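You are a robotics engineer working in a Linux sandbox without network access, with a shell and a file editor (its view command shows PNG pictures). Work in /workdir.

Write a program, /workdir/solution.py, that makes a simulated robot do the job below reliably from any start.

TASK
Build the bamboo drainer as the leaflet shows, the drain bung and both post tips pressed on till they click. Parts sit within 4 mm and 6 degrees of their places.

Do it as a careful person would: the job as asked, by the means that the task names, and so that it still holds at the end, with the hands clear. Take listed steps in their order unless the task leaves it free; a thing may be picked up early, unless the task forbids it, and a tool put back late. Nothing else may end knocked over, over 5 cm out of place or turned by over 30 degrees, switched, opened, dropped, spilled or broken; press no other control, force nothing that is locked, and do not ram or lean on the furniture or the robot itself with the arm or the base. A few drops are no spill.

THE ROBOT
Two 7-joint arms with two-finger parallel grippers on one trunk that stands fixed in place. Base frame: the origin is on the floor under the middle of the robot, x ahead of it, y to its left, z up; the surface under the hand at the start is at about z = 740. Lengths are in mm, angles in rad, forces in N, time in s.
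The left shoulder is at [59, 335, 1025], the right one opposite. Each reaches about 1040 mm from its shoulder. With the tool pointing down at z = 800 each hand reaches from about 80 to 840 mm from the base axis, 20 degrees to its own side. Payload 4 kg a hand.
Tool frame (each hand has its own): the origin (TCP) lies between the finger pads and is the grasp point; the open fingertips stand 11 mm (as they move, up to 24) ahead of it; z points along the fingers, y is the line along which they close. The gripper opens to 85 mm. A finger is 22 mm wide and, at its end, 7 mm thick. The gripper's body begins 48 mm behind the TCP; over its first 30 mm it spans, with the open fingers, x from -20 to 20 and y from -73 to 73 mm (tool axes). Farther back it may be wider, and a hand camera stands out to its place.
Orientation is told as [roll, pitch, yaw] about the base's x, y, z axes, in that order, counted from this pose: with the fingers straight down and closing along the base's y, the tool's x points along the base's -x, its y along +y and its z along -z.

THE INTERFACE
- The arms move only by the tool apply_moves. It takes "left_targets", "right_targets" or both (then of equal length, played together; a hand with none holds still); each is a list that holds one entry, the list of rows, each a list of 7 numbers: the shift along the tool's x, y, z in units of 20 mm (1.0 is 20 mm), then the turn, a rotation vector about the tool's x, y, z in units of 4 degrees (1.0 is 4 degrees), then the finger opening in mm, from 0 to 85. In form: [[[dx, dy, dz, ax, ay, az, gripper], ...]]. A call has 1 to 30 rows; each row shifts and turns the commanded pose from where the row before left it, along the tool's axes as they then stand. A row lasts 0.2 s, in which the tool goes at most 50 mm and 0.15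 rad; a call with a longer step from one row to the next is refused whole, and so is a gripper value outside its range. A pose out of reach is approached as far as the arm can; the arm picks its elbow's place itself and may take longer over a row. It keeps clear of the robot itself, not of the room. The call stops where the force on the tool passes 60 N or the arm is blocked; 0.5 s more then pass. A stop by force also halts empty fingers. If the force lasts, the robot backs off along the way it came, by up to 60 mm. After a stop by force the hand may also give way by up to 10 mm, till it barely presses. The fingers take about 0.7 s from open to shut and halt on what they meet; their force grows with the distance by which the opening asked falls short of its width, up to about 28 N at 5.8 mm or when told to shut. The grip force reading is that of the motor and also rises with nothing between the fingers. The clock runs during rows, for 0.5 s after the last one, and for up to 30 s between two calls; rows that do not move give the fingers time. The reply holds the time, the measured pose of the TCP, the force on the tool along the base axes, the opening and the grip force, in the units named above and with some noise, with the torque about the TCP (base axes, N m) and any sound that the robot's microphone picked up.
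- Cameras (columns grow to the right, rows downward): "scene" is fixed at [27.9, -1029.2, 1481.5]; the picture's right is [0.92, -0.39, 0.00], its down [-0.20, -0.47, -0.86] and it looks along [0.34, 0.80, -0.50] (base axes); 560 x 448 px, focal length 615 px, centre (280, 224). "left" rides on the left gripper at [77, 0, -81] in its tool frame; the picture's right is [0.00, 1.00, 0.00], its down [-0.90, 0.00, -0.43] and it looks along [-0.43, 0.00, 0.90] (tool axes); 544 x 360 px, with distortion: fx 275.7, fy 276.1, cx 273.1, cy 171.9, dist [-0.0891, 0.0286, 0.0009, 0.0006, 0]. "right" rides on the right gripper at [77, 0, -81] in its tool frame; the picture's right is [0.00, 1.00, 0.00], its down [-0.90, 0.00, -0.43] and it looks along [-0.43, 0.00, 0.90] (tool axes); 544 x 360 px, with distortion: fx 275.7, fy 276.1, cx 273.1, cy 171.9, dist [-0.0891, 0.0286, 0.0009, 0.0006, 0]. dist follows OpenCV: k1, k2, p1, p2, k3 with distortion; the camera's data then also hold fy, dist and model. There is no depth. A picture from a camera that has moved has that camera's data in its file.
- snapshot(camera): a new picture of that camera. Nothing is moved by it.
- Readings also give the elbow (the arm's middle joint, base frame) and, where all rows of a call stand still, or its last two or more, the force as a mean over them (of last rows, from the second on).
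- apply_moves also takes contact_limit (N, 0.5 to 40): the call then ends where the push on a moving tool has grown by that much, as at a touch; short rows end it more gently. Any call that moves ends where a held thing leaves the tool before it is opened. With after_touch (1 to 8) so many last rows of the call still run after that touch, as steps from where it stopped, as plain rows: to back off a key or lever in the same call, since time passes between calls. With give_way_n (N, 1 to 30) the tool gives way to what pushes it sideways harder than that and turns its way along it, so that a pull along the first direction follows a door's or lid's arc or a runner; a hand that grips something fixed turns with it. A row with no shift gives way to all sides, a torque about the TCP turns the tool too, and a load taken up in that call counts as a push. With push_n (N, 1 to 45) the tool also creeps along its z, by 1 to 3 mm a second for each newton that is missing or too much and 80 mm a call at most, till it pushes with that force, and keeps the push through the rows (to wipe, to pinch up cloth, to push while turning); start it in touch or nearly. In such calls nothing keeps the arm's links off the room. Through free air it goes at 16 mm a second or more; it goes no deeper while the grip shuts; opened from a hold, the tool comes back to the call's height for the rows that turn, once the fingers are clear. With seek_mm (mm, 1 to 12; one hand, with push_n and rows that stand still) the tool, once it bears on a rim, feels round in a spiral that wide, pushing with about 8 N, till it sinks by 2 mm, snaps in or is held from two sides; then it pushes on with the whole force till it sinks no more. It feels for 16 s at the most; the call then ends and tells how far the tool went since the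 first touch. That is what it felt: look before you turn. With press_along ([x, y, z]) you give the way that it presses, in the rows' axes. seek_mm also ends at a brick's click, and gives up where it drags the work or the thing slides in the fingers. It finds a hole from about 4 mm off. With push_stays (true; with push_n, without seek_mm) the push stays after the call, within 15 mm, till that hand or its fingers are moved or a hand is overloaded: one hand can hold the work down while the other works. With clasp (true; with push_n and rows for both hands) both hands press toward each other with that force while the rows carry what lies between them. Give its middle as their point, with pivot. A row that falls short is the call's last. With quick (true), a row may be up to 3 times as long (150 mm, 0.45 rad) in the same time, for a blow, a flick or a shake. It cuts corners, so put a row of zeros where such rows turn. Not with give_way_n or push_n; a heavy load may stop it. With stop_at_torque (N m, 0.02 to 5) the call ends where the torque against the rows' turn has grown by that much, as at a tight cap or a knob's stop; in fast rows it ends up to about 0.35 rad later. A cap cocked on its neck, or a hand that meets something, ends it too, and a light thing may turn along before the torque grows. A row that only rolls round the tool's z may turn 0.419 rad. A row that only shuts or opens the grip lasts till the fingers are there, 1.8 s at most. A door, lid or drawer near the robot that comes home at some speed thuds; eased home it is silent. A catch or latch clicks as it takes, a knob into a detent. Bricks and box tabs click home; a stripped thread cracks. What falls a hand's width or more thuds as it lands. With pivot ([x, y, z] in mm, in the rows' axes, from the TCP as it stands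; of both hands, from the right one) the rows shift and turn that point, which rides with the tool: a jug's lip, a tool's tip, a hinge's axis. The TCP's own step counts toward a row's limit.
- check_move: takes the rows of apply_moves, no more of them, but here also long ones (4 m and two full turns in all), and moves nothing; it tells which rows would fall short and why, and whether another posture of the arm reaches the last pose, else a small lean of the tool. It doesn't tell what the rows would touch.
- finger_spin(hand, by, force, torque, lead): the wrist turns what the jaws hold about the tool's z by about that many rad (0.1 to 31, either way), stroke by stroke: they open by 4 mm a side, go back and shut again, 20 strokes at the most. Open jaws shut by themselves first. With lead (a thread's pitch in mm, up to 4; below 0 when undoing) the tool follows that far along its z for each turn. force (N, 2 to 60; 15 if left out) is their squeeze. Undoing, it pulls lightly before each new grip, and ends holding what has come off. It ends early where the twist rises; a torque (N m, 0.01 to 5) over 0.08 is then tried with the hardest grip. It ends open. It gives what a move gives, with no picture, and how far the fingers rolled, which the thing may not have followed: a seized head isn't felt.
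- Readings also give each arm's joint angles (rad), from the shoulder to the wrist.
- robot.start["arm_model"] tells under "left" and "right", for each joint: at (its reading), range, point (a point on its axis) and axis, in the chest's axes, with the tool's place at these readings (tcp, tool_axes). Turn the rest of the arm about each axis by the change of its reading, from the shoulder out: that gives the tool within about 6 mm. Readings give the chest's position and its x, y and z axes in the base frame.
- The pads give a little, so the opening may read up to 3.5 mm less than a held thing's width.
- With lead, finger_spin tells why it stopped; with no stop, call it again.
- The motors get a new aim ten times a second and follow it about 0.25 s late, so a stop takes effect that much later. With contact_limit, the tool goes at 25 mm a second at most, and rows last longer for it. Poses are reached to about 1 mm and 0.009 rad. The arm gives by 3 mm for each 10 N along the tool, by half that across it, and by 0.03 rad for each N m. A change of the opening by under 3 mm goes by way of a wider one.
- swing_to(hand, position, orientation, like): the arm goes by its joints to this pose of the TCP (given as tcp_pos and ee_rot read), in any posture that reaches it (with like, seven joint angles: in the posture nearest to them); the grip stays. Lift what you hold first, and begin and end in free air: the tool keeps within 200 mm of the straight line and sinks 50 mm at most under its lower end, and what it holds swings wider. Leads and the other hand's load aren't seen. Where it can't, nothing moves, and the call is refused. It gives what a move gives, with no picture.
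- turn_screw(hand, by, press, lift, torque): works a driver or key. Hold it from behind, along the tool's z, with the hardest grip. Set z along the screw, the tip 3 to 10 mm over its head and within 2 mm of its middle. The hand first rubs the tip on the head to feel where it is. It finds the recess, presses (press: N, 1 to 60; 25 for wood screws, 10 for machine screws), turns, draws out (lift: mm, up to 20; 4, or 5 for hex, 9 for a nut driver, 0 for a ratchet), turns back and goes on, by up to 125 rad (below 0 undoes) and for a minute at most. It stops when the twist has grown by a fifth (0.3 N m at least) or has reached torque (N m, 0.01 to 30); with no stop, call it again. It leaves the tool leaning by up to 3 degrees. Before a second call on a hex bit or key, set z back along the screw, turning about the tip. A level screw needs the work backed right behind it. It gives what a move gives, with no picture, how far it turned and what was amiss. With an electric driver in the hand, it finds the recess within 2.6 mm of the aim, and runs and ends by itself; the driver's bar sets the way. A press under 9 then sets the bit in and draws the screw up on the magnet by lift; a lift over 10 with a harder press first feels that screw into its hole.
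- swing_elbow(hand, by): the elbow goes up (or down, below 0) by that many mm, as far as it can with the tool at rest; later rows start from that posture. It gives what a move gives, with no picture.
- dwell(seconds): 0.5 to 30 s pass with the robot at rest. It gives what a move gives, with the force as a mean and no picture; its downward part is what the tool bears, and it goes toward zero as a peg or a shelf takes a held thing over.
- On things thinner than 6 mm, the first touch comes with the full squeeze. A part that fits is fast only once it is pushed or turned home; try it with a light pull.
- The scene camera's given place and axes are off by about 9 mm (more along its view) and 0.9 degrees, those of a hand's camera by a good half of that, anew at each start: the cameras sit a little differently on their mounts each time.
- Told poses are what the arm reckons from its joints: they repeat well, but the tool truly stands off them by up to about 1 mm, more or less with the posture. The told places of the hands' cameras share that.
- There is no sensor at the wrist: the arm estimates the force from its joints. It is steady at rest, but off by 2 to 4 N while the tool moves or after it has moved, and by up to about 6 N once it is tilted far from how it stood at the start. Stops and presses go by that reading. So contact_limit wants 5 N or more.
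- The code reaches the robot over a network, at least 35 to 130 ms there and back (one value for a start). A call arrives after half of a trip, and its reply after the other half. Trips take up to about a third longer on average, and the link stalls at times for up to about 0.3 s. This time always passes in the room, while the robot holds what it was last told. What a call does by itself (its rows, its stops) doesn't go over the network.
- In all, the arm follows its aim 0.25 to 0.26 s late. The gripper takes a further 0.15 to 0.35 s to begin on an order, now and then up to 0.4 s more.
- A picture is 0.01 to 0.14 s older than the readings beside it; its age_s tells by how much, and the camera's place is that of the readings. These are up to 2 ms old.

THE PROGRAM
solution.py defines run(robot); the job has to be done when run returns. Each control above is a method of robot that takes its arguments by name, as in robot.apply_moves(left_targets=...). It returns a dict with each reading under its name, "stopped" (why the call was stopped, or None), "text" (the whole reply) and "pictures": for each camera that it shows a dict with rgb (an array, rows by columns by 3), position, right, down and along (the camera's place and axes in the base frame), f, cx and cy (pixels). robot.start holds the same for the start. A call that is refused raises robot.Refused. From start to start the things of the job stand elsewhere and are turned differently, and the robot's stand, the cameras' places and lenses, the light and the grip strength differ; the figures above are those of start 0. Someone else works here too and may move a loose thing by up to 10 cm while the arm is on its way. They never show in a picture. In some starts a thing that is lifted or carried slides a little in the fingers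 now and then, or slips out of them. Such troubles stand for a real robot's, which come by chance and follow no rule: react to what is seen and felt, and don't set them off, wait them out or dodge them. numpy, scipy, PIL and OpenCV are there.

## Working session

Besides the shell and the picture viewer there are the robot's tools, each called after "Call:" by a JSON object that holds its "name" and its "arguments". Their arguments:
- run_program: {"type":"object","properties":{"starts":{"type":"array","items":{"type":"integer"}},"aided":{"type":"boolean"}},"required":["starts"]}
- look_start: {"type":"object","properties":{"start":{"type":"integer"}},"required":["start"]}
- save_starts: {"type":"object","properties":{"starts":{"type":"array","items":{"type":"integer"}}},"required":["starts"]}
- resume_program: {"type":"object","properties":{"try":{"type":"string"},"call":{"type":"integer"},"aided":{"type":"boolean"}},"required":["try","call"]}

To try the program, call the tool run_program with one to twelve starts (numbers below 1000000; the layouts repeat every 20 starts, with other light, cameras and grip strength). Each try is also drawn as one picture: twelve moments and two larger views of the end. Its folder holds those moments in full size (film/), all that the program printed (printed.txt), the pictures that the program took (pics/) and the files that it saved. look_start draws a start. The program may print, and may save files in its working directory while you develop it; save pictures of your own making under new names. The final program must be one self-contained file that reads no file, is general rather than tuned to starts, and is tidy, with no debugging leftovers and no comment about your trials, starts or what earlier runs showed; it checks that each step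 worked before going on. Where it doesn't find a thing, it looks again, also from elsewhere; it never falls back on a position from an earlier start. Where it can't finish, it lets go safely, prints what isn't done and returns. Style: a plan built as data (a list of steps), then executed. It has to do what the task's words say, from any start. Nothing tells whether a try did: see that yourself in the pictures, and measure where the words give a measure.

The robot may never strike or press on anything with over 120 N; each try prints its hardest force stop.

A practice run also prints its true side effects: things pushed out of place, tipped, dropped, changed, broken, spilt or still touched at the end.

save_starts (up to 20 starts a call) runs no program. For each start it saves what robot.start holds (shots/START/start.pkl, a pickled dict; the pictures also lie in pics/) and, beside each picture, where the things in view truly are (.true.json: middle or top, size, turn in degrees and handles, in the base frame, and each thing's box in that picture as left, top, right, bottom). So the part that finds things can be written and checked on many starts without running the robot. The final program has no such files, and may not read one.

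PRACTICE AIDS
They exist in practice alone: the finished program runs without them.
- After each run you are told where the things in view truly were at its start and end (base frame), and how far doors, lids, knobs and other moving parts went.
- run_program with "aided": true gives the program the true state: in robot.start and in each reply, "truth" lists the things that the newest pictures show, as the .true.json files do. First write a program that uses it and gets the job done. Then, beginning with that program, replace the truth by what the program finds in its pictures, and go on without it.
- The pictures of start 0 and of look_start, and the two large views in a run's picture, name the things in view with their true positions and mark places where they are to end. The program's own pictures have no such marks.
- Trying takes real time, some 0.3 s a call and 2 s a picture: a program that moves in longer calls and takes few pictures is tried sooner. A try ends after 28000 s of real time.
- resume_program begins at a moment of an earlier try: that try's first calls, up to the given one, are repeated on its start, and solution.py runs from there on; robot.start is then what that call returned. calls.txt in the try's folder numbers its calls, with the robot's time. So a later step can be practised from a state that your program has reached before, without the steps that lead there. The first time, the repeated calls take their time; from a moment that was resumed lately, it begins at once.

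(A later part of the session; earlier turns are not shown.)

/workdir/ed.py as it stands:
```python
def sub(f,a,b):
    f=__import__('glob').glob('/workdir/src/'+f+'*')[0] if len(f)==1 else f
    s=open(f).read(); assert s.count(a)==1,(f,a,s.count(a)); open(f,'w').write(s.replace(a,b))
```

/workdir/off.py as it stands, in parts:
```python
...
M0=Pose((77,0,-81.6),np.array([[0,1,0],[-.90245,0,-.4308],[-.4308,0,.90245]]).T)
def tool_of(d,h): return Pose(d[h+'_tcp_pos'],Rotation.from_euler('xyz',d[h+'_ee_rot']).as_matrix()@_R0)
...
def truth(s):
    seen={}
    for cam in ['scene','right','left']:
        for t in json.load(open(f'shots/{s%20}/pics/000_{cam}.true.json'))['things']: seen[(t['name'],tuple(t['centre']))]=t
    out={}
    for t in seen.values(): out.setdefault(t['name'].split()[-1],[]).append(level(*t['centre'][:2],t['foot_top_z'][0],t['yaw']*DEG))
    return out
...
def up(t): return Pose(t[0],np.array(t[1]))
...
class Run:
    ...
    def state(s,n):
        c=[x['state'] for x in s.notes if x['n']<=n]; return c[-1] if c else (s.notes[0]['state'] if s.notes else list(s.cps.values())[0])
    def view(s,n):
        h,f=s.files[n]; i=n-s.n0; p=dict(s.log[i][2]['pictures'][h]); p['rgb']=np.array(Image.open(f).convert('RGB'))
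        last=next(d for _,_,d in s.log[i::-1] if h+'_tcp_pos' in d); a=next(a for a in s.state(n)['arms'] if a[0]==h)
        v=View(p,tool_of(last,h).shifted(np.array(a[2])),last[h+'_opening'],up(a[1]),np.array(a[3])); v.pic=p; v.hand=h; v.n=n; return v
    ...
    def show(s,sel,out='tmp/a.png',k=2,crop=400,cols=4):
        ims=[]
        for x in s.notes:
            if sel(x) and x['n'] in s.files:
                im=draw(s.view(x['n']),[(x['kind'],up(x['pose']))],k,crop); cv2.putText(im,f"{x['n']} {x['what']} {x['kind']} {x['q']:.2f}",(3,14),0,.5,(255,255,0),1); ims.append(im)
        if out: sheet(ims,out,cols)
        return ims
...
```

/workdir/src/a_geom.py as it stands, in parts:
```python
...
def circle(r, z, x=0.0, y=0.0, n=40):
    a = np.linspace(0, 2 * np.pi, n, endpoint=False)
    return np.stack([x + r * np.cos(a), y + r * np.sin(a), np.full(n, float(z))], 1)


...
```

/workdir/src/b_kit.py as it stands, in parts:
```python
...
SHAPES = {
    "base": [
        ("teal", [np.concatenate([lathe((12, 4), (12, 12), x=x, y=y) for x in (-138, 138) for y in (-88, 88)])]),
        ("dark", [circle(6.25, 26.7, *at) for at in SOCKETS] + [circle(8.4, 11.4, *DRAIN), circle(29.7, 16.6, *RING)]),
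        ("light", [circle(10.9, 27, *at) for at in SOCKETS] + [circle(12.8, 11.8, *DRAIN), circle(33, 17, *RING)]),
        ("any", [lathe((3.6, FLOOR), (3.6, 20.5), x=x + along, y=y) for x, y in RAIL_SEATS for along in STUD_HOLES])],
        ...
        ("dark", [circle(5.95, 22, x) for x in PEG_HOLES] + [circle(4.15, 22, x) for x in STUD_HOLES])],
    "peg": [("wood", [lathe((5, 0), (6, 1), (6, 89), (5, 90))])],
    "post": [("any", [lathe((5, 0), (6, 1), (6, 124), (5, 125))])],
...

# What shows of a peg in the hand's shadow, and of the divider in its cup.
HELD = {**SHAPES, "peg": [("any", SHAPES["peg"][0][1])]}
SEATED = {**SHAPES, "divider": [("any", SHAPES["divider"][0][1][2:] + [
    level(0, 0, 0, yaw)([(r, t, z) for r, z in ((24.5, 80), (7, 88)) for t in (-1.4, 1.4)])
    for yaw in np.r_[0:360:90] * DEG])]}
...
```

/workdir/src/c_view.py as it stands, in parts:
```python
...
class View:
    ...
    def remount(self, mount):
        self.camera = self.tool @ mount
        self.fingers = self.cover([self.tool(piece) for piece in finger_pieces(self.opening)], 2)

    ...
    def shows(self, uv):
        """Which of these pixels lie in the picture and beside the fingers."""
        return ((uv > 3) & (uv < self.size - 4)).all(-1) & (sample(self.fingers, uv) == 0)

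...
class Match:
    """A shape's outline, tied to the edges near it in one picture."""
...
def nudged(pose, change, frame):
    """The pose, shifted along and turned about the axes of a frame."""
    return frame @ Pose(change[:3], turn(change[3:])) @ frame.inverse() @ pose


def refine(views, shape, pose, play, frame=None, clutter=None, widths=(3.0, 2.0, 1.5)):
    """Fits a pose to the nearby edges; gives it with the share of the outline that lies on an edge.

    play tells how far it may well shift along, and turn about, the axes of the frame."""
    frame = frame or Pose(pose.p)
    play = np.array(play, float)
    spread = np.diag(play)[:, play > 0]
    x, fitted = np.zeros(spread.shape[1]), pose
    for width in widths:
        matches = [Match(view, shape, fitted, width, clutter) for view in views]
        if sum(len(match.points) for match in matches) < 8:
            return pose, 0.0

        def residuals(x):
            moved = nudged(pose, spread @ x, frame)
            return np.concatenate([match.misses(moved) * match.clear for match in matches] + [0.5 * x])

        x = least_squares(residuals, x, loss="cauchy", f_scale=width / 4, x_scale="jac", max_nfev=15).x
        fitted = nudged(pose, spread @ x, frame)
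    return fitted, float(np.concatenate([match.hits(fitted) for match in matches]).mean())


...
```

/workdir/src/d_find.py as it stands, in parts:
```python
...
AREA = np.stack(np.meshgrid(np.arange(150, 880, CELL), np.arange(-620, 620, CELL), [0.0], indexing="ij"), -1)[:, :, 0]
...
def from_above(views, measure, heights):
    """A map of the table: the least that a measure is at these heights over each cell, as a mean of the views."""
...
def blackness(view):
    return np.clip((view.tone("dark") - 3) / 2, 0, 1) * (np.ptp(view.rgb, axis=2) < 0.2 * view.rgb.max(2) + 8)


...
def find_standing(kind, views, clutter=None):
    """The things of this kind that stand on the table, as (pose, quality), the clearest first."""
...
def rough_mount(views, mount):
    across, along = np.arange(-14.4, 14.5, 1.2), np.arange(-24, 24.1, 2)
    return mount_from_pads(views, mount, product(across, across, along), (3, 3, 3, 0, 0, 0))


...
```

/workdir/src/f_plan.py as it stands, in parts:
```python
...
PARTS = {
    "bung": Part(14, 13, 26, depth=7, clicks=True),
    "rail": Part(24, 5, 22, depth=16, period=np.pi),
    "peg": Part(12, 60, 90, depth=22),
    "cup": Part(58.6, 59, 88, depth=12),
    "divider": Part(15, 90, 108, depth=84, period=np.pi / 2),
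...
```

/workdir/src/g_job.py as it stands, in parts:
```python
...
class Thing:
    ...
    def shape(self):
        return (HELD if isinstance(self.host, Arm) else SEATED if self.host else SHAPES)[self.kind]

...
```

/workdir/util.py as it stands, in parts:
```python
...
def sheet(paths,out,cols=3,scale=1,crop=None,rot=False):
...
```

```bash
cd /workdir
cat > lg <<'E'
#!/usr/bin/env bash
# lg RUNGLOB FROM TO [grep -v pattern]
awk -v a=$2 -v b=$3 '{n=substr($1,2)+0} n>=a&&n<=b' /workdir/runs/$1/log.txt | grep -v "${4:-checkpoint}" | sed 's/  */ /g; s/array//g; s/\[ /[/g; s/ \]/]/g; s/^\[\([0-9]*\) [0-9]*s\]/\1/; s/stopped in //; s/ (right hand)//; s/ (left hand)//' | cut -c1-${W:-220}
E
chmod +x lg; ./lg 012_start1 42 60 | head -22; echo; ./lg 012_start3 43 95 travel; echo;  ./lg 012_start4 43 99 travel; grep -l "left the tool" runs/012*/log.txt
```

```text
42 travel z 171.04 j [-1.04 0.24 -0.53 1.52 0.12 1.41 2.43] elbow 1435.0
43 travel z 340.0 j [-0.59 -0.09 -0.56 1.82 -0.04 1.4 2.89] elbow 1444.1
45 travel z 339.1 j [-0.32 0.53 -0.62 1.13 0.3 1.57 2.59] elbow 1389.1
47 travel z 339.5 j [0.23 0.71 -0.65 0.83 0.42 1.7 2.44] elbow 1346.0
49 travel z 339.6 j [0.12 0.23 -0.8 1.56 0.16 1.42 2.21] elbow 1436.0
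51 travel z 250.0 j [0.21 0.62 -0.68 1.31 0.38 1.34 2.26] elbow 1369.0
53 travel z 249.3 j [0.38 0.55 -0.35 1.33 0.19 1.29 1.] elbow 1384.8
55 travel z 250.0 j [0.58 0.52 -0.01 1.33 0. 1.28 -0.35] elbow 1389.0
57 travel z 170.0 j [0.58 0.59 -0.01 1.49 0.01 1.05 -0.34] elbow 1372.9
59 travel z 169.3 j [0.35 0.64 -0.39 1.47 0.26 1.09 0.93] elbow 1363.9

45 locate bung q 1.0 d [-0.22 0.22 0.] [0. 0. 0.01] at [265.2 -147.4 740.]
48 shut 14.1 23.5 miss [0.29 -0.22 0.47] force [0.1 0.5 2.1]
53 held0 bung q 0.77 d [-0.05 0.26 0.37] [-0.01 -0.19 0.] at [491.5 35. 773.2]
53 held bung q 1.0 d [-5.24 0.25 7.8] [-0.02 -6.45 0.] at [498.8 31.6 766.]
53 locate base q 0.84 d [0.14 0.52 0.] [0. 0. 0.11] at [494.7 -0.1 740.]
55 held bung q 1.0 d [0. 0.03 -0.02] [-0.01 0.02 -0.] at [492.2 34.3 774.9]
55 locate base q 0.85 d [-0.04 -0.32 0.] [0. 0. -0.11] at [494.7 -0.4 740.]
57 above [-0.53 0.3 10.04]
58 down [0.43 -0.07 -1.24] [0.1 -0.5 4.1]
58 in [0.43 -0.07 -1.24] [0.1 -0.5 4.1]
59 pressed [489.21 35.63 788.35] [-0.9 -2.2 12.8]
61 pressed [489.61 35.53 788.25] [0. -2.7 16.]
63 pressed [490.11 35.43 787.75] [-0.6 -3.3 19.5]
68 locate bung q 0.99 d [-7.82 2.48 7.05] [-0.01 -0. -1.08] at [483.9 37. 752.]
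72 pressed [489.81 36.43 801.45] [-0.1 -4.1 24.9]
75 pressed [491.01 37.43 801.45] [-2.9 -6.5 39.4]
79 TROUBLE the bung did not click
81 grasp bung right 0.09 [483.93 36.96 789.17] [-0.01 -0. -11.31]
85 locate bung q 0.96 d [1.75 1.97 -0.] [0. 0. 1.01] at [485.7 38.9 752.]
88 shut 13.7 23.1 miss [-0.19 0.24 0.01] force [1.1 2.1 3.4]
91 held0 bung q 0.79 d [-0.3 0.33 0.78] [-0.03 -0.22 0.] at [492.7 34.9 773.5]
91 held bung q 1.0 d [-10.07 0.25 12.01] [-0.01 5.98 -0.] at [498.8 31.9 762.4]
91 locate base q 0.82 d [0.34 0.42 0.] [0. 0. 0.08] at [495. 0. 740.]
95 held bung q 1.0 d [-0.06 -0.02 0.11] [0. -0. 0.] at [492.9 34.1 772.6]
95 locate base q 0.78 d [0.03 -0.07 0.] [0. 0. -0.03] at [495. -0.1 740.]

43 calibrated right 0.92 [87.59 0.55 -90.26] [540.47 56.23 739.69] -90.65
43 found base (([541., 56.]), 0.86)
43 found rack (([570., 269.]), 0.66) (([570., 269.]), 0.62)
43 found leaflet (([750., -42.]), 0.68) (([770., -44.]), 0.34) (([173., 350.]), 0.25) (([189., 283.]), 0.24)
43 found rail (([355., 36.]), 0.99) (([473., 348.]), 0.94)
43 found cup (([666., -172.]), 0.82) (([575., 594.]), 0.37) (([747., 546.]), 0.36) (([753., -64.]), 0.35)
43 found divider (([551., -166.]), 0.88) (([459., 139.]), 0.05) (([458., -19.]), 0.04)
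43 found tip (([400., -45.]), 0.99) (([429., -218.]), 0.97)
43 found bung (([469., -167.]), 0.98) (([221., 615.]), 0.37) (([515., 400.]), 0.37) (([164., 436.]), 0.36)
43 checkpoint 43 cpu 25.04
43 STEP drain bung
43 grasp bung right 0.06 [468.56 -166.76 777.12] [0. 0. -31.86]
46 locate bung q 1.0 d [0.34 0.45 0.] [0. 0. -0.03] at [468.9 -166.3 740.]
49 shut 13.7 26.1 miss [0.33 -0.86 -0.39] force [-0.4 -0.3 -0.2]
52 reply: heard: thud
53 reply: row 1: the held thing left the tool; the commanded pose is now the measured one
53 TROUBLE the right hand did not arrive (row 1: the held thing left the tool)
55 grasp bung left 0.35 [541.29 90.54 906.72] [-0.12 -0.12 28.9]
58 locate bung q 0.14 d [0.17 0.17 -0.] [-0. 0. 0.02] at [541.6 90.7 869.6]
58 SEARCH bung [541.39 90.51 869.6]
62 locate bung q 0.11 d [4.66 -1.07 -0.] [0. 0. 1.] at [546.1 89.4 869.6]
62 found bung (([655., 430.]), 0.68) (([519., 402.]), 0.62) (([512., 17.]), 0.42) (([675., 301.]), 0.0)
62 grasp bung left 0.07 [654.83 430.23 777.12] [0. 0. 75.76]
65 locate bung q 0.31 d [6.03 -0.61 0.] [0. 0. 1.05] at [660.9 429.6 740.]
65 SEARCH bung [654.83 430.23 740.]
70 locate bung q 0.32 d [-0.72 -4.93 0.] [0. 0. 1.01] at [654.1 425.3 740.]
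70 found bung (([370., 411.]), 0.53) (([415., 589.]), 0.36) (([516., 417.]), 0.31) (([478., 219.]), 0.2)
70 grasp bung left 0.03 [370.43 410.51 777.12] [0. 0. 74.73]
73 locate bung q 0.31 d [-0.67 -0.68 0.] [0. 0. 0.02] at [369.8 409.8 740.]
73 SEARCH bung [370.43 410.51 740.]
78 locate bung q 0.53 d [7.07 1.18 0.] [0. 0. -1.01] at [377.5 411.7 740.]
78 TROUBLE the bung does not show where it was found
80 grasp bung left 0.02 [377.51 411.68 777.12] [0. 0. 73.72]
83 locate bung q 0.3 d [-0.55 -1.19 0.] [0. 0. -0.02] at [377. 410.5 740.]
83 SEARCH bung [377.51 411.68 740.]
88 locate bung q 0.56 d [-0.73 -0.34 0.] [0. 0. -0.] at [376.8 411.3 740.]
88 grasp bung left 0.02 [376.78 411.35 777.12] [0. 0. 73.72]
91 locate bung q 0.51 d [-1.34 0.03 0.] [0. 0. 0.02] at [375.4 411.4 740.]
94 shut 29.9 25.8 miss [-0.28 -0.5 -0.97] force [-0.5 0.1 1.8]
94 TROUBLE the fingers shut to 30 mm on the bung
runs/012_start4/log.txt
```

```bash
cd /workdir && grep -v travel runs/012_start1/log.txt | sed 's/  */ /g; s/array//g' | cut -c1-160; python - <<'E'
from off import *
r=Run('012_start3')
ims=r.show(lambda x:x['n'] in (53,68,91) and x['kind']=='bung' and (x['what']!='held0' or x['n']==53),None,k=3,crop=360)
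r=Run('012_start4')
ims2=[r.view(n).pic['rgb'] for n in (58,60)]+[Run('012_start1').view(49+1).pic['rgb']]
Image.fromarray(np.vstack([np.hstack(ims+[np.zeros((360,192,3),np.uint8)]),np.hstack(ims2)])).save('tmp/a.png')
for n in (50,51,52,53): d=r.log[n][2]; print(n,d['t'],d['right_tcp_pos'],d['right_opening'],len(r.log[n][1]['right_targets'][0]))
E
```

```text
[21 30s] calibrated left 0.54 [ 73.45 -3.69 -78.23] [532.23 -50.58 738.51] -90.22
[41 62s] calibrated left 0.93 [ 78.43 -1.19 -78.5 ] [527.26 -47.84 739.06] -90.09
[62 94s] calibrated right 0.94 [ 71.91 -2.46 -78.95] [527.03 -47.82 739.5 ] -90.05
[62 94s] found base (([527., -48.]), 0.83)
[62 94s] found rack (([482., 201.]), 0.77) (([483., 201.]), 0.66)
[62 94s] found leaflet (([ 680., -290.]), 0.66) (([ 441., -128.]), 0.25) (([581., 37.]), 0.23) (([439., 40.]), 0.22)
[62 94s] found rail (([ 368., -103.]), 1.0) (([307., 49.]), 0.95)
[62 94s] found cup (([ 560., -247.]), 0.77) (([ 703., -545.]), 0.41) (([ 493., -553.]), 0.33) (([760., 362.]), 0.32)
[62 94s] found divider (([ 455., -258.]), 0.93) (([ 446., -143.]), 0.07) (([444., 54.]), 0.07)
[62 94s] found tip (([ 287., -247.]), 1.0) (([ 463., -324.]), 0.98) (([ 580., -611.]), 0.35) (([343., 587.]), 0.29)
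[62 94s] found bung (([ 164., -436.]), 0.59) (([184., 478.]), 0.53) (([327., 314.]), 0.34) (([163., 603.]), 0.22)
[62 94s] checkpoint 62 cpu 30.97
[62 94s] STEP drain bung
[62 94s] grasp bung left 4.94 [ 161.18 -430.93 779.25] [ 0. -21. -60.39]
[64 121s] TROUBLE the left hand did not arrive (out of reach)
[66 124s] grasp bung left 4.64 [ 161.18 -430.93 779.25] [ 0. -21. -60.39]
[67 126s] TROUBLE the left hand did not arrive (out of reach)
[69 128s] grasp bung left 4.64 [ 161.18 -430.93 779.25] [ 0. -21. -60.39]
[70 129s] TROUBLE the left hand did not arrive (out of reach)
50 103.3 [467.7, -166.1, 807.1] 13.7 4
51 104.8 [467.5, -166.3, 907.0] 13.7 3
52 106.8 [540.4, 91.4, 906.4] 0.0 7
53 107.5 [540.3, 90.9, 906.8] 0.0 20
```

View /workdir/tmp/a.png

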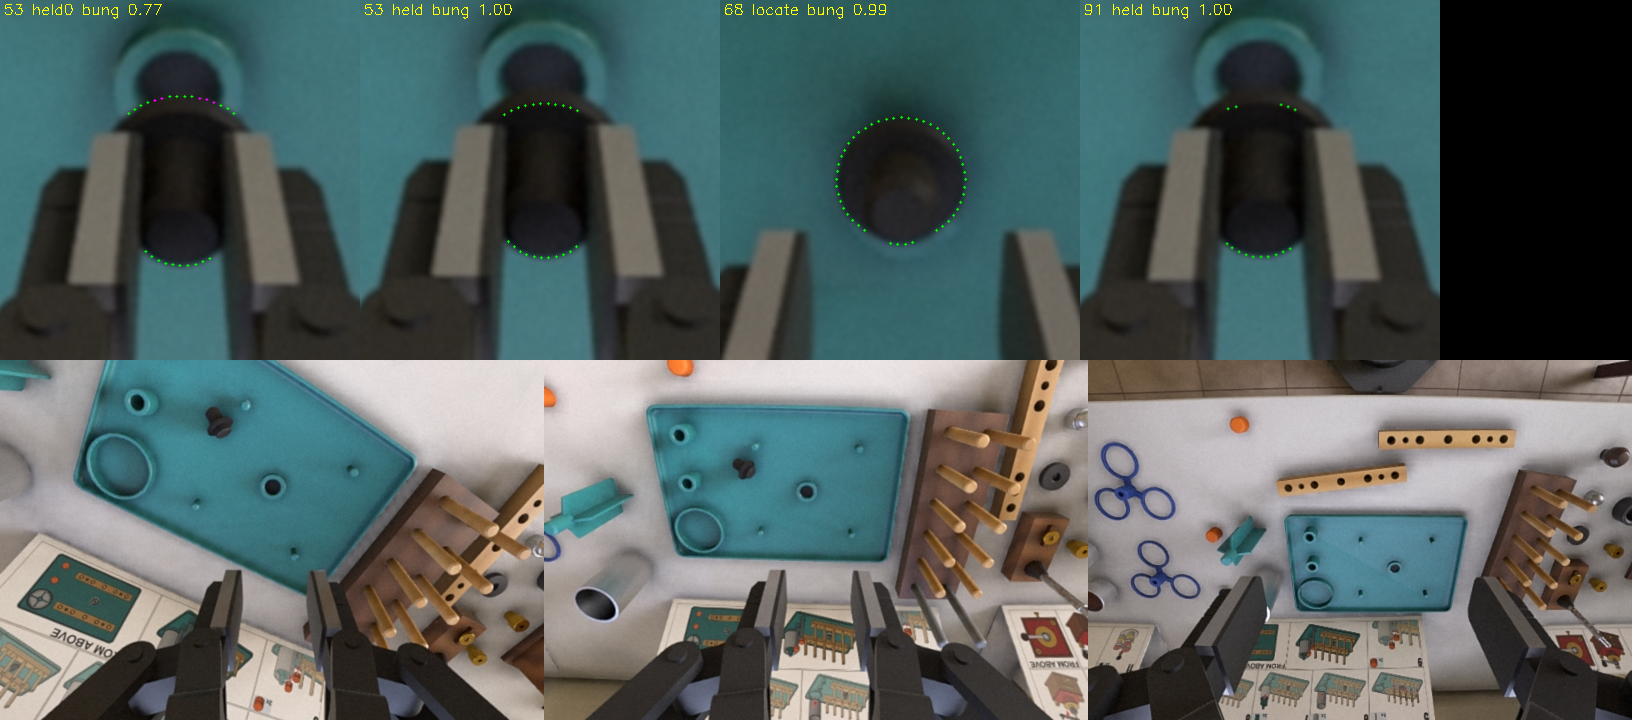

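```bash
cd /workdir && for s in 2 5 6; do echo == $s; grep -A1 'held0\|SEARCH' runs/012_start$s/log.txt | grep -v '^--' | sed 's/  */ /g; s/ at .*//' | head -24 | cut -c1-120;  done; grep -h ' down \| in ' runs/012_start[256]/log.txt | awk '/down/{d=$0} /in /{print d, $0}' | sed 's/  */ /g' | awk '{print}' | python -c "
import sys,re
for l in sys.stdin:
    v=re.findall(r'\[([^\]]*)\]',l); z=float(v[1].split()[2])
    if z>2.5: print(v[0],'|',v[1],'|',v[4])
"
```

```text
== 2
[53 100s] held0 bung q 0.72 d [-0.72 0.3 -0.01] [-0.01 -0.07 -0. ]
[53 100s] held bung q 0.86 d [-2.22 0.27 1.04] [-0.01 3.98 -0. ]
[228 383s] held0 peg q 0.74 d [-7.35 -0.36 7.14] [0.32 0.19 0. ]
[228 383s] held peg q 0.86 d [-1.22 -0.42 11.78] [ 0.39 -11.02 -0.03]
[289 489s] held0 peg q 0.81 d [-0.48 -0.19 -0. ] [-0.36 0.13 -0. ]
[289 489s] held peg q 0.93 d [-6.26 -0.83 5.92] [-0.53 2.85 0. ]
[322 556s] held0 peg q 0.8 d [ 0.05 -0.09 -0.26] [-0.1 0.03 -0. ]
[322 556s] held peg q 0.92 d [-6.3 -0.6 6.14] [0.05 2.96 0. ]
[337 596s] held0 peg q 0.8 d [ 0.06 -0.09 -0.02] [-0.01 0.07 -0. ]
[337 596s] held peg q 0.9 d [-6.32 -0.56 6.24] [0.13 3.28 0. ]
== 5
[273 485s] held0 peg q 0.71 d [-0.23 -0.07 0.34] [ 0.12 -3.26 -0. ]
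[273 485s] held peg q 0.83 d [ 9.27 -0.06 1.79] [ -0.04 -15.5 0. ]
[350 629s] held0 post q 0.77 d [-2.7 -0.11 1.8 ] [-0.01 2.36 0. ]
[350 629s] held post q 0.9 d [ 5.24 -0.02 -1. ] [ 0.15 -8.81 -0.01]
[383 697s] held0 post q 0.72 d [-3.57 0.01 2.97] [-0.05 3.22 -0. ]
[383 697s] held post q 0.84 d [1.56 0.16 4.37] [-0.16 -6.12 0.01]
== 6
[226 379s] held0 peg q 0.68 d [ 0.02 -0.27 -0.05] [-0.37 -0.62 -0. ]
[226 379s] held peg q 0.92 d [-4.16 -0.31 2.93] [ 0.86 -5.93 -0.05]
[295 533s] held0 peg q 0.66 d [-16.47 -0.61 16.45] [ 0.7 12.84 -0. ]
[295 533s] held peg q 0.9 d [-3.8 -0.11 1.47] [ 1.06 -6.13 -0.06]
[320 586s] SEARCH cup [ 532.84 -227.06 740. ]
[321 589s] travel z 131.62 j [-0.19 0.45 -0.6 1.51 0.26 1.26 2.58] elbow 1405.0
[378 702s] held0 post q 0.72 d [-0.15 -0.14 0.34] [-0.02 -0.5 0. ]
[378 702s] held post q 0.83 d [2.14 0.15 8.12] [ 0.51 -5.57 -0.02]
[397 746s] held0 post q 0.73 d [-0.02 0.29 0.21] [0.71 1.58 0. ]
[397 746s] held post q 0.83 d [ 0.58 -0.04 5.91] [ 0.04 -6.55 -0. ]
226 379s | -0.14 0.23 19.42 | 0.0, -0.3, -20.7
226 379s | -0.14 0.23 19.42 | -12.69 8.54 -11.66
292 493s |  0.72 -0.32 15.43 | -0.15 0.3 10.15
325 561s |  0.95 -0.81 15.81 | -0.22 -1.95 12.59
340 601s |  0.3 -0.29 15.56 |  2.97 -0.86 16.13
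445 797s | 0.95 0.52 3.  | 0.95 0.52 3. 
463 824s | -0.25 0.71 2.73 | -0.25 0.71 2.73
95 177s | -0.58 0.19 16.61 | -2.9, 1.6, -16.1
95 177s | -0.58 0.19 16.61 | -2.74 -2.2 0.79
175 314s | -0.67 0.93 17.05 | -1.6 2.48 -4.07
253 454s | -0.78 0.5 15.76 | 0.2, 1.7, -21.0
253 454s | -0.78 0.5 15.76 | -5.87 3.12 -5.24
271 481s | -0.2 -0.06 18.09 | 0.5, -0.6, -21.1
271 481s | -0.2 -0.06 18.09 | -9.11 5.19 -1.76
347 611s |  0.3 -0.11 3.53 | -1.28 11.28 3.06
380 678s |  0.52 -0.66 21.72 | -2.63 8.78 -2.28
95 171s |  0.15 0.46 16.84 | -1.4, -0.3, -16.0
95 171s |  0.15 0.46 16.84 |  0.72 -1.11 0.89
224 376s | -0.15 -0.42 19.43 | -0.5, -0.1, -20.7
224 376s | -0.15 -0.42 19.43 | -8.32 9.04 -4.06
242 403s |  0.07 -0.13 14.31 |  1.4 -1.27 11.06
277 473s | -0.22 0.28 15.51 | -0.57 -0.34 9.91
292 513s |  0.71 -0.05 22.12 | -11.19 6.99 0.62
311 556s |  0.05 0.54 19.99 | -4.41 1. -1.15
375 684s |  0.21 -0.52 3.59 | -3.06 7.7 -4.95
394 728s |  0.21 -1.27 3.87 | -1.16 10.51 -2.87
432 802s | -0.68 0.68 3.06 | -0.68 0.68 3.06
```

```bash
cd /workdir && cat > t_held.py <<'E'
from off import *
import sys,glob
NAMES={'peg':'bamboo peg','post':'glass post','cup':'cutlery cup','rail':'bamboo rail','tip':'post tip','divider':'cup divider','bung':'drain bung'}
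def true_centre(r,x):
    d=r.log[x['n']-r.n0][2]; k=x['kind']; c=up(x['before'])(PARTS[k].top/2*Z)
    ts=[t for t in d.get('truth',[]) if t['name']==NAMES[k]]
    if not ts: return None
    t=min(ts,key=lambda t:np.linalg.norm(np.array(t['centre'])-c))
    return t if np.linalg.norm(np.array(t['centre'])-c)<25 else None
if __name__=='__main__':
  for run in sorted(glob.glob('runs/'+sys.argv[1])):
    r=Run(run[5:]); out=[]
    for x in r.notes:
        if x['what']=='held' and (t:=true_centre(r,x)):
            h=r.files[x['n']][0]; tool=tool_of(next(d for _,_,d in r.log[x['n']-r.n0::-1] if h+'_tcp_pos' in d),h); m=PARTS[x['kind']].top/2*Z
            a,b=[tool.R.T@(np.array(t['centre'])-up(x[w])(m)) for w in ('before','pose')]
            if max(abs(a[[0,2]]).max(),abs(b[[0,2]]).max())>1.9: out.append(f"{x['n']}{x['kind']} prior({a[0]:.0f},{a[2]:.0f}) fit({b[0]:.0f},{b[2]:.0f}){t.get('tilt','')}")
    print(run,len([x for x in r.notes if x['what']=='held']),'; '.join(out))
  print(t)
E
python t_held.py '012_start[256]'; ./lg 012_start6 318 330 travel; python - <<'E'
from t_held import *
r=Run('012_start2'); print([true_centre(r,x) for x in r.notes if x['n']==228][0])
ims=r.show(lambda x:x['n'] in (228,289) and x['kind']=='peg',None,k=2,crop=300)
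for run,ns in (('012_start5',(172,250,344,377)),('012_start6',(221,239,274,289))):
    ims+=Run(run).show(lambda x:min(abs(x['n']-n+1) for n in ns)<2 and x['what']=='held',None,k=2,crop=300)
sheet(ims,'tmp/a.png',6)
E
```

```text
runs/012_start2 35 228peg prior(0,-0) fit(7,-11)1; 241peg prior(0,-0) fit(8,-10)0; 245peg prior(7,-10) fit(-0,-1)5; 249peg prior(1,-1) fit(9,-10)1; 254peg prior(7,-11) fit(-1,-0)5; 258peg prior(0,0) fit(9,-11)0; 262peg prior(8,-11) fit(-0,-0)5; 267peg prior(1,0) fit(9,-11)0; 271peg prior(8,-11) fit(1,-2)5; 289peg prior(0,-1) fit(5,-6)0; 295peg prior(6,-7) fit(10,-12)2; 300peg prior(9,-12) fit(-1,1)6; 322peg prior(0,0) fit(5,-6)1; 328peg prior(6,-7) fit(8,-10)1; 333peg prior(7,-10) fit(0,-1)5; 337peg prior(1,-1) fit(6,-7)0; 343peg prior(8,-7) fit(8,-8)1; 348peg prior(7,-9) fit(1,-1)4
runs/012_start5 27 92rail prior(-1,1) fit(-2,1)0; 172peg prior(0,-0) fit(2,-2)0; 178peg prior(2,-3) fit(4,-3)1; 250peg prior(0,0) fit(4,-4)0; 255peg prior(4,-5) fit(6,-5)3; 268peg prior(0,-0) fit(3,-3)0; 273peg prior(2,-3) fit(1,-3)2; 344post prior(-0,0) fit(-3,4)0; 350post prior(-4,2) fit(-2,2)1; 355post prior(-2,3) fit(-5,2)9; 359post prior(-5,2) fit(-4,-0)5; 377post prior(-0,-0) fit(-2,3)0; 383post prior(-3,1) fit(1,-3)1
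runs/012_start6 31 226peg prior(0,-0) fit(7,-3)1; 239peg prior(0,-0) fit(6,-7)0; 245peg prior(6,-8) fit(9,-11)0; 250peg prior(9,-11) fit(-1,1)5; 274peg prior(-0,0) fit(5,-6)0; 280peg prior(6,-7) fit(10,-12)0; 285peg prior(11,-13) fit(-1,2)7; 289peg prior(-2,3) fit(-2,3)1; 295peg prior(-2,2) fit(5,0)1; 314peg prior(1,-1) fit(3,-2)0; 372post prior(0,-0) fit(-2,3)0; 378post prior(-3,2) fit(-1,-6)1; 391post prior(0,0) fit(-2,4)0; 397post prior(-4,2) fit(0,-4)1
None
320 locate cup q 0.07 d [0.57 -0.61 0.] [0. 0. -0.06] at [533.4 -227.7 740.]
320 SEARCH cup [532.84 -227.06 740.]
324 locate cup q 0.07 d [1.1 -0.28 0.] [0. 0. 0.01] at [533.9 -227.3 740.]
324 found cup (([502., -297.]), 0.86) (([505., -127.]), 0.42) (([607., -49.]), 0.35) (([642., -557.]), 0.33)
324 grasp cup right 0.05 [502.01 -297.12 817.82] [0. 0. -52.83]
326 locate cup q 0.88 d [0.37 -0.06 0.] [0. 0. -0.09] at [502.4 -297.2 740.]
329 shut 58.4 37.2 miss [-0.56 0.29 -0.4] force [1.3 -2.2 2.4]
{'name': 'bamboo peg', 'centre': [468.0, -46.0, 790.0], 'size': [12.0, 12.0, 90.0], 'yaw': -73.0, 'tilt': 1, 'foot_top_z': [745.0, 835.0]}
```

View /workdir/tmp/a.png

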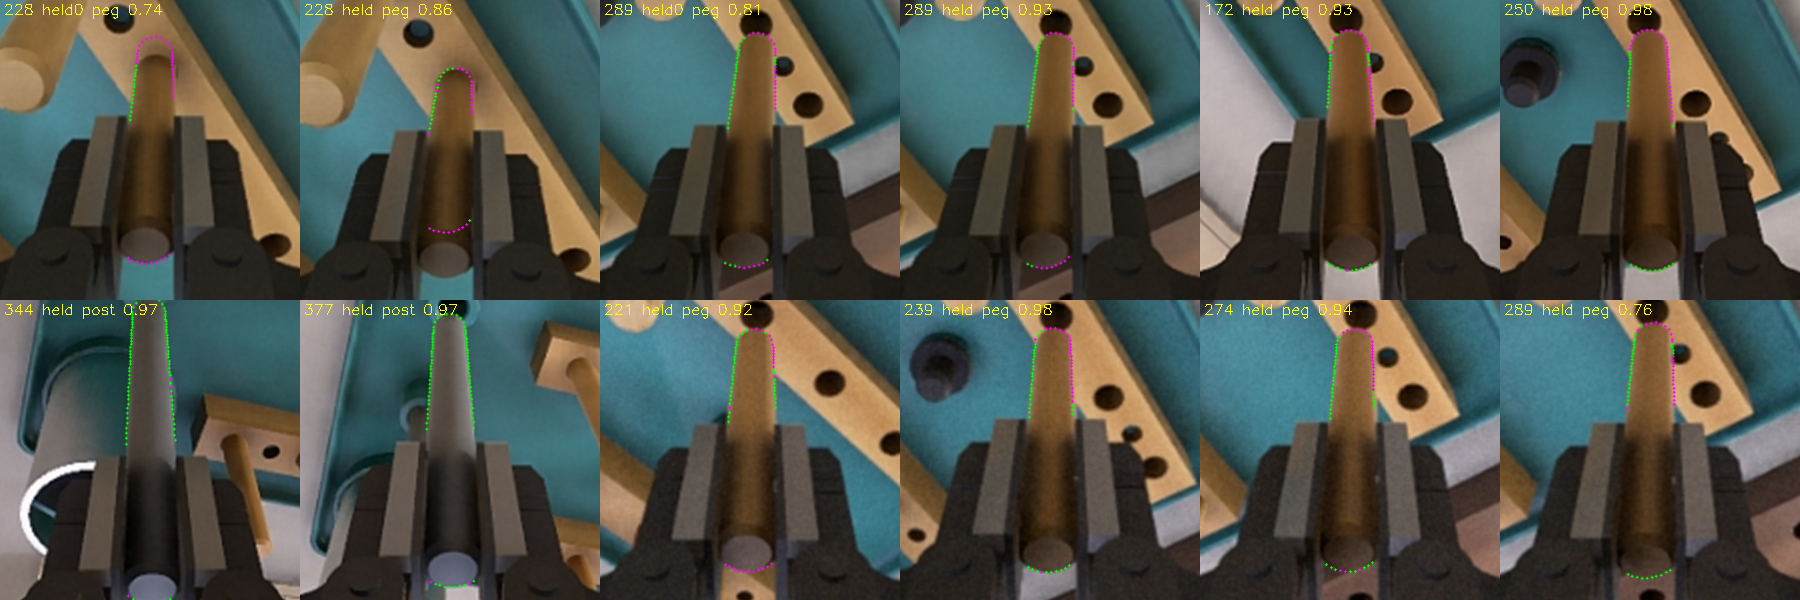

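```bash
cd /workdir
python - <<'E'
from ed import sub
sub('c','''    x, fitted = np.zeros(spread.shape[1]), pose
    for width in widths:
        matches = [Match(view, shape, fitted, width, clutter) for view in views]
        if sum(len(match.points) for match in matches) < 8:
            return pose, 0.0

        def residuals(x):
            moved = nudged(pose, spread @ x, frame)
            return np.concatenate([match.misses(moved) * match.clear for match in matches] + [0.5 * x])

        x = least_squares(residuals, x, loss="cauchy", f_scale=width / 4, x_scale="jac", max_nfev=15).x
        fitted = nudged(pose, spread @ x, frame)
''','''    x, fitted = np.zeros(1 + spread.shape[1]), pose
    for width in widths:
        matches = [Match(view, shape, fitted, width, clutter) for view in views]
        count = sum(len(match.points) for match in matches)
        if count < 8:
            return pose, 0.0

        def residuals(x):
            # Neighbouring pixels err alike, and blur makes a whole outline look wider or narrower.
            moved, swell = nudged(pose, spread @ x[1:], frame), 0.4 * x[0]
            misses = np.concatenate([(match.misses(moved) + swell) * match.clear for match in matches])
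            softened = np.sign(misses) * width / 4 * np.sqrt(np.log1p((4 * misses / width) ** 2))
            return np.r_[softened / 0.3 * np.sqrt(min(30 * len(views) / count, 1)), x]

        x = least_squares(residuals, x, max_nfev=15, ftol=1e-4).x
        fitted = nudged(pose, spread @ x[1:], frame)
''')
sub('b','''# What shows of a peg in the hand's shadow, and of the divider in its cup.
HELD = {**SHAPES, "peg": [("any", SHAPES["peg"][0][1])]}
''','''# Of a divider in its cup, only the top shows.
''')
sub('b','''(5, 90))])],''','''(5, 90))]), ("any", [circle(5.8, 89.3)])],''')
sub('g','(HELD if isinstance(self.host, Arm) else SEATED if self.host else SHAPES)','(SEATED if isinstance(self.host, Thing) else SHAPES)')
E
python - <<'E'
from off import *
r=Run('012_start1'); print(r.state(99)['arms'][1][1][0],r.state(99)['arms'][1][3])
vs=[r.view(n) for n in sorted(r.files)[:4]]
m=rough_mount(vs,M0);print(m.p)
for v in vs: v.remount(m)
print([(p.p,p.yaw,q) for k in('base','rail') for p,q in find_standing(k,vs)])
ns=sorted(r.files); V=[r.view(n) for n in ns[10:16]+ns[20:26]]
bl=from_above(V,blackness,[10,22]); i=np.unravel_index(np.argmin(np.linalg.norm(AREA-(612,-300,0),axis=2)),bl.shape); print(bl[i[0]-12:i[0]+12,i[1]-12:i[1]+12].max())
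ims=[vs[0].pic['rgb'],V[7].pic['rgb'],np.repeat((blackness(V[7])*255).astype(np.uint8)[...,None],3,2)]
sheet(ims,'tmp/a.png',3)
E
```

```text
[78.43323258433453, -1.193611246910142, -78.49870937479871] [1.0305343511450382, 0.9863013698630136, 0.9834905660377358]
[ 78.87  -0.96 -77.96]
[(array([535.28, -51.27, 740.  ]), np.float64(-1.5801455829994708), 0.6341730952262878), (array([314.04,  47.91, 740.  ]), np.float64(1.5968334687963914), 0.8459821428571429), (array([ 375.39, -105.69,  740.  ]), np.float64(1.6929615670341231), 0.8263888888888888)]
0.88949925
```

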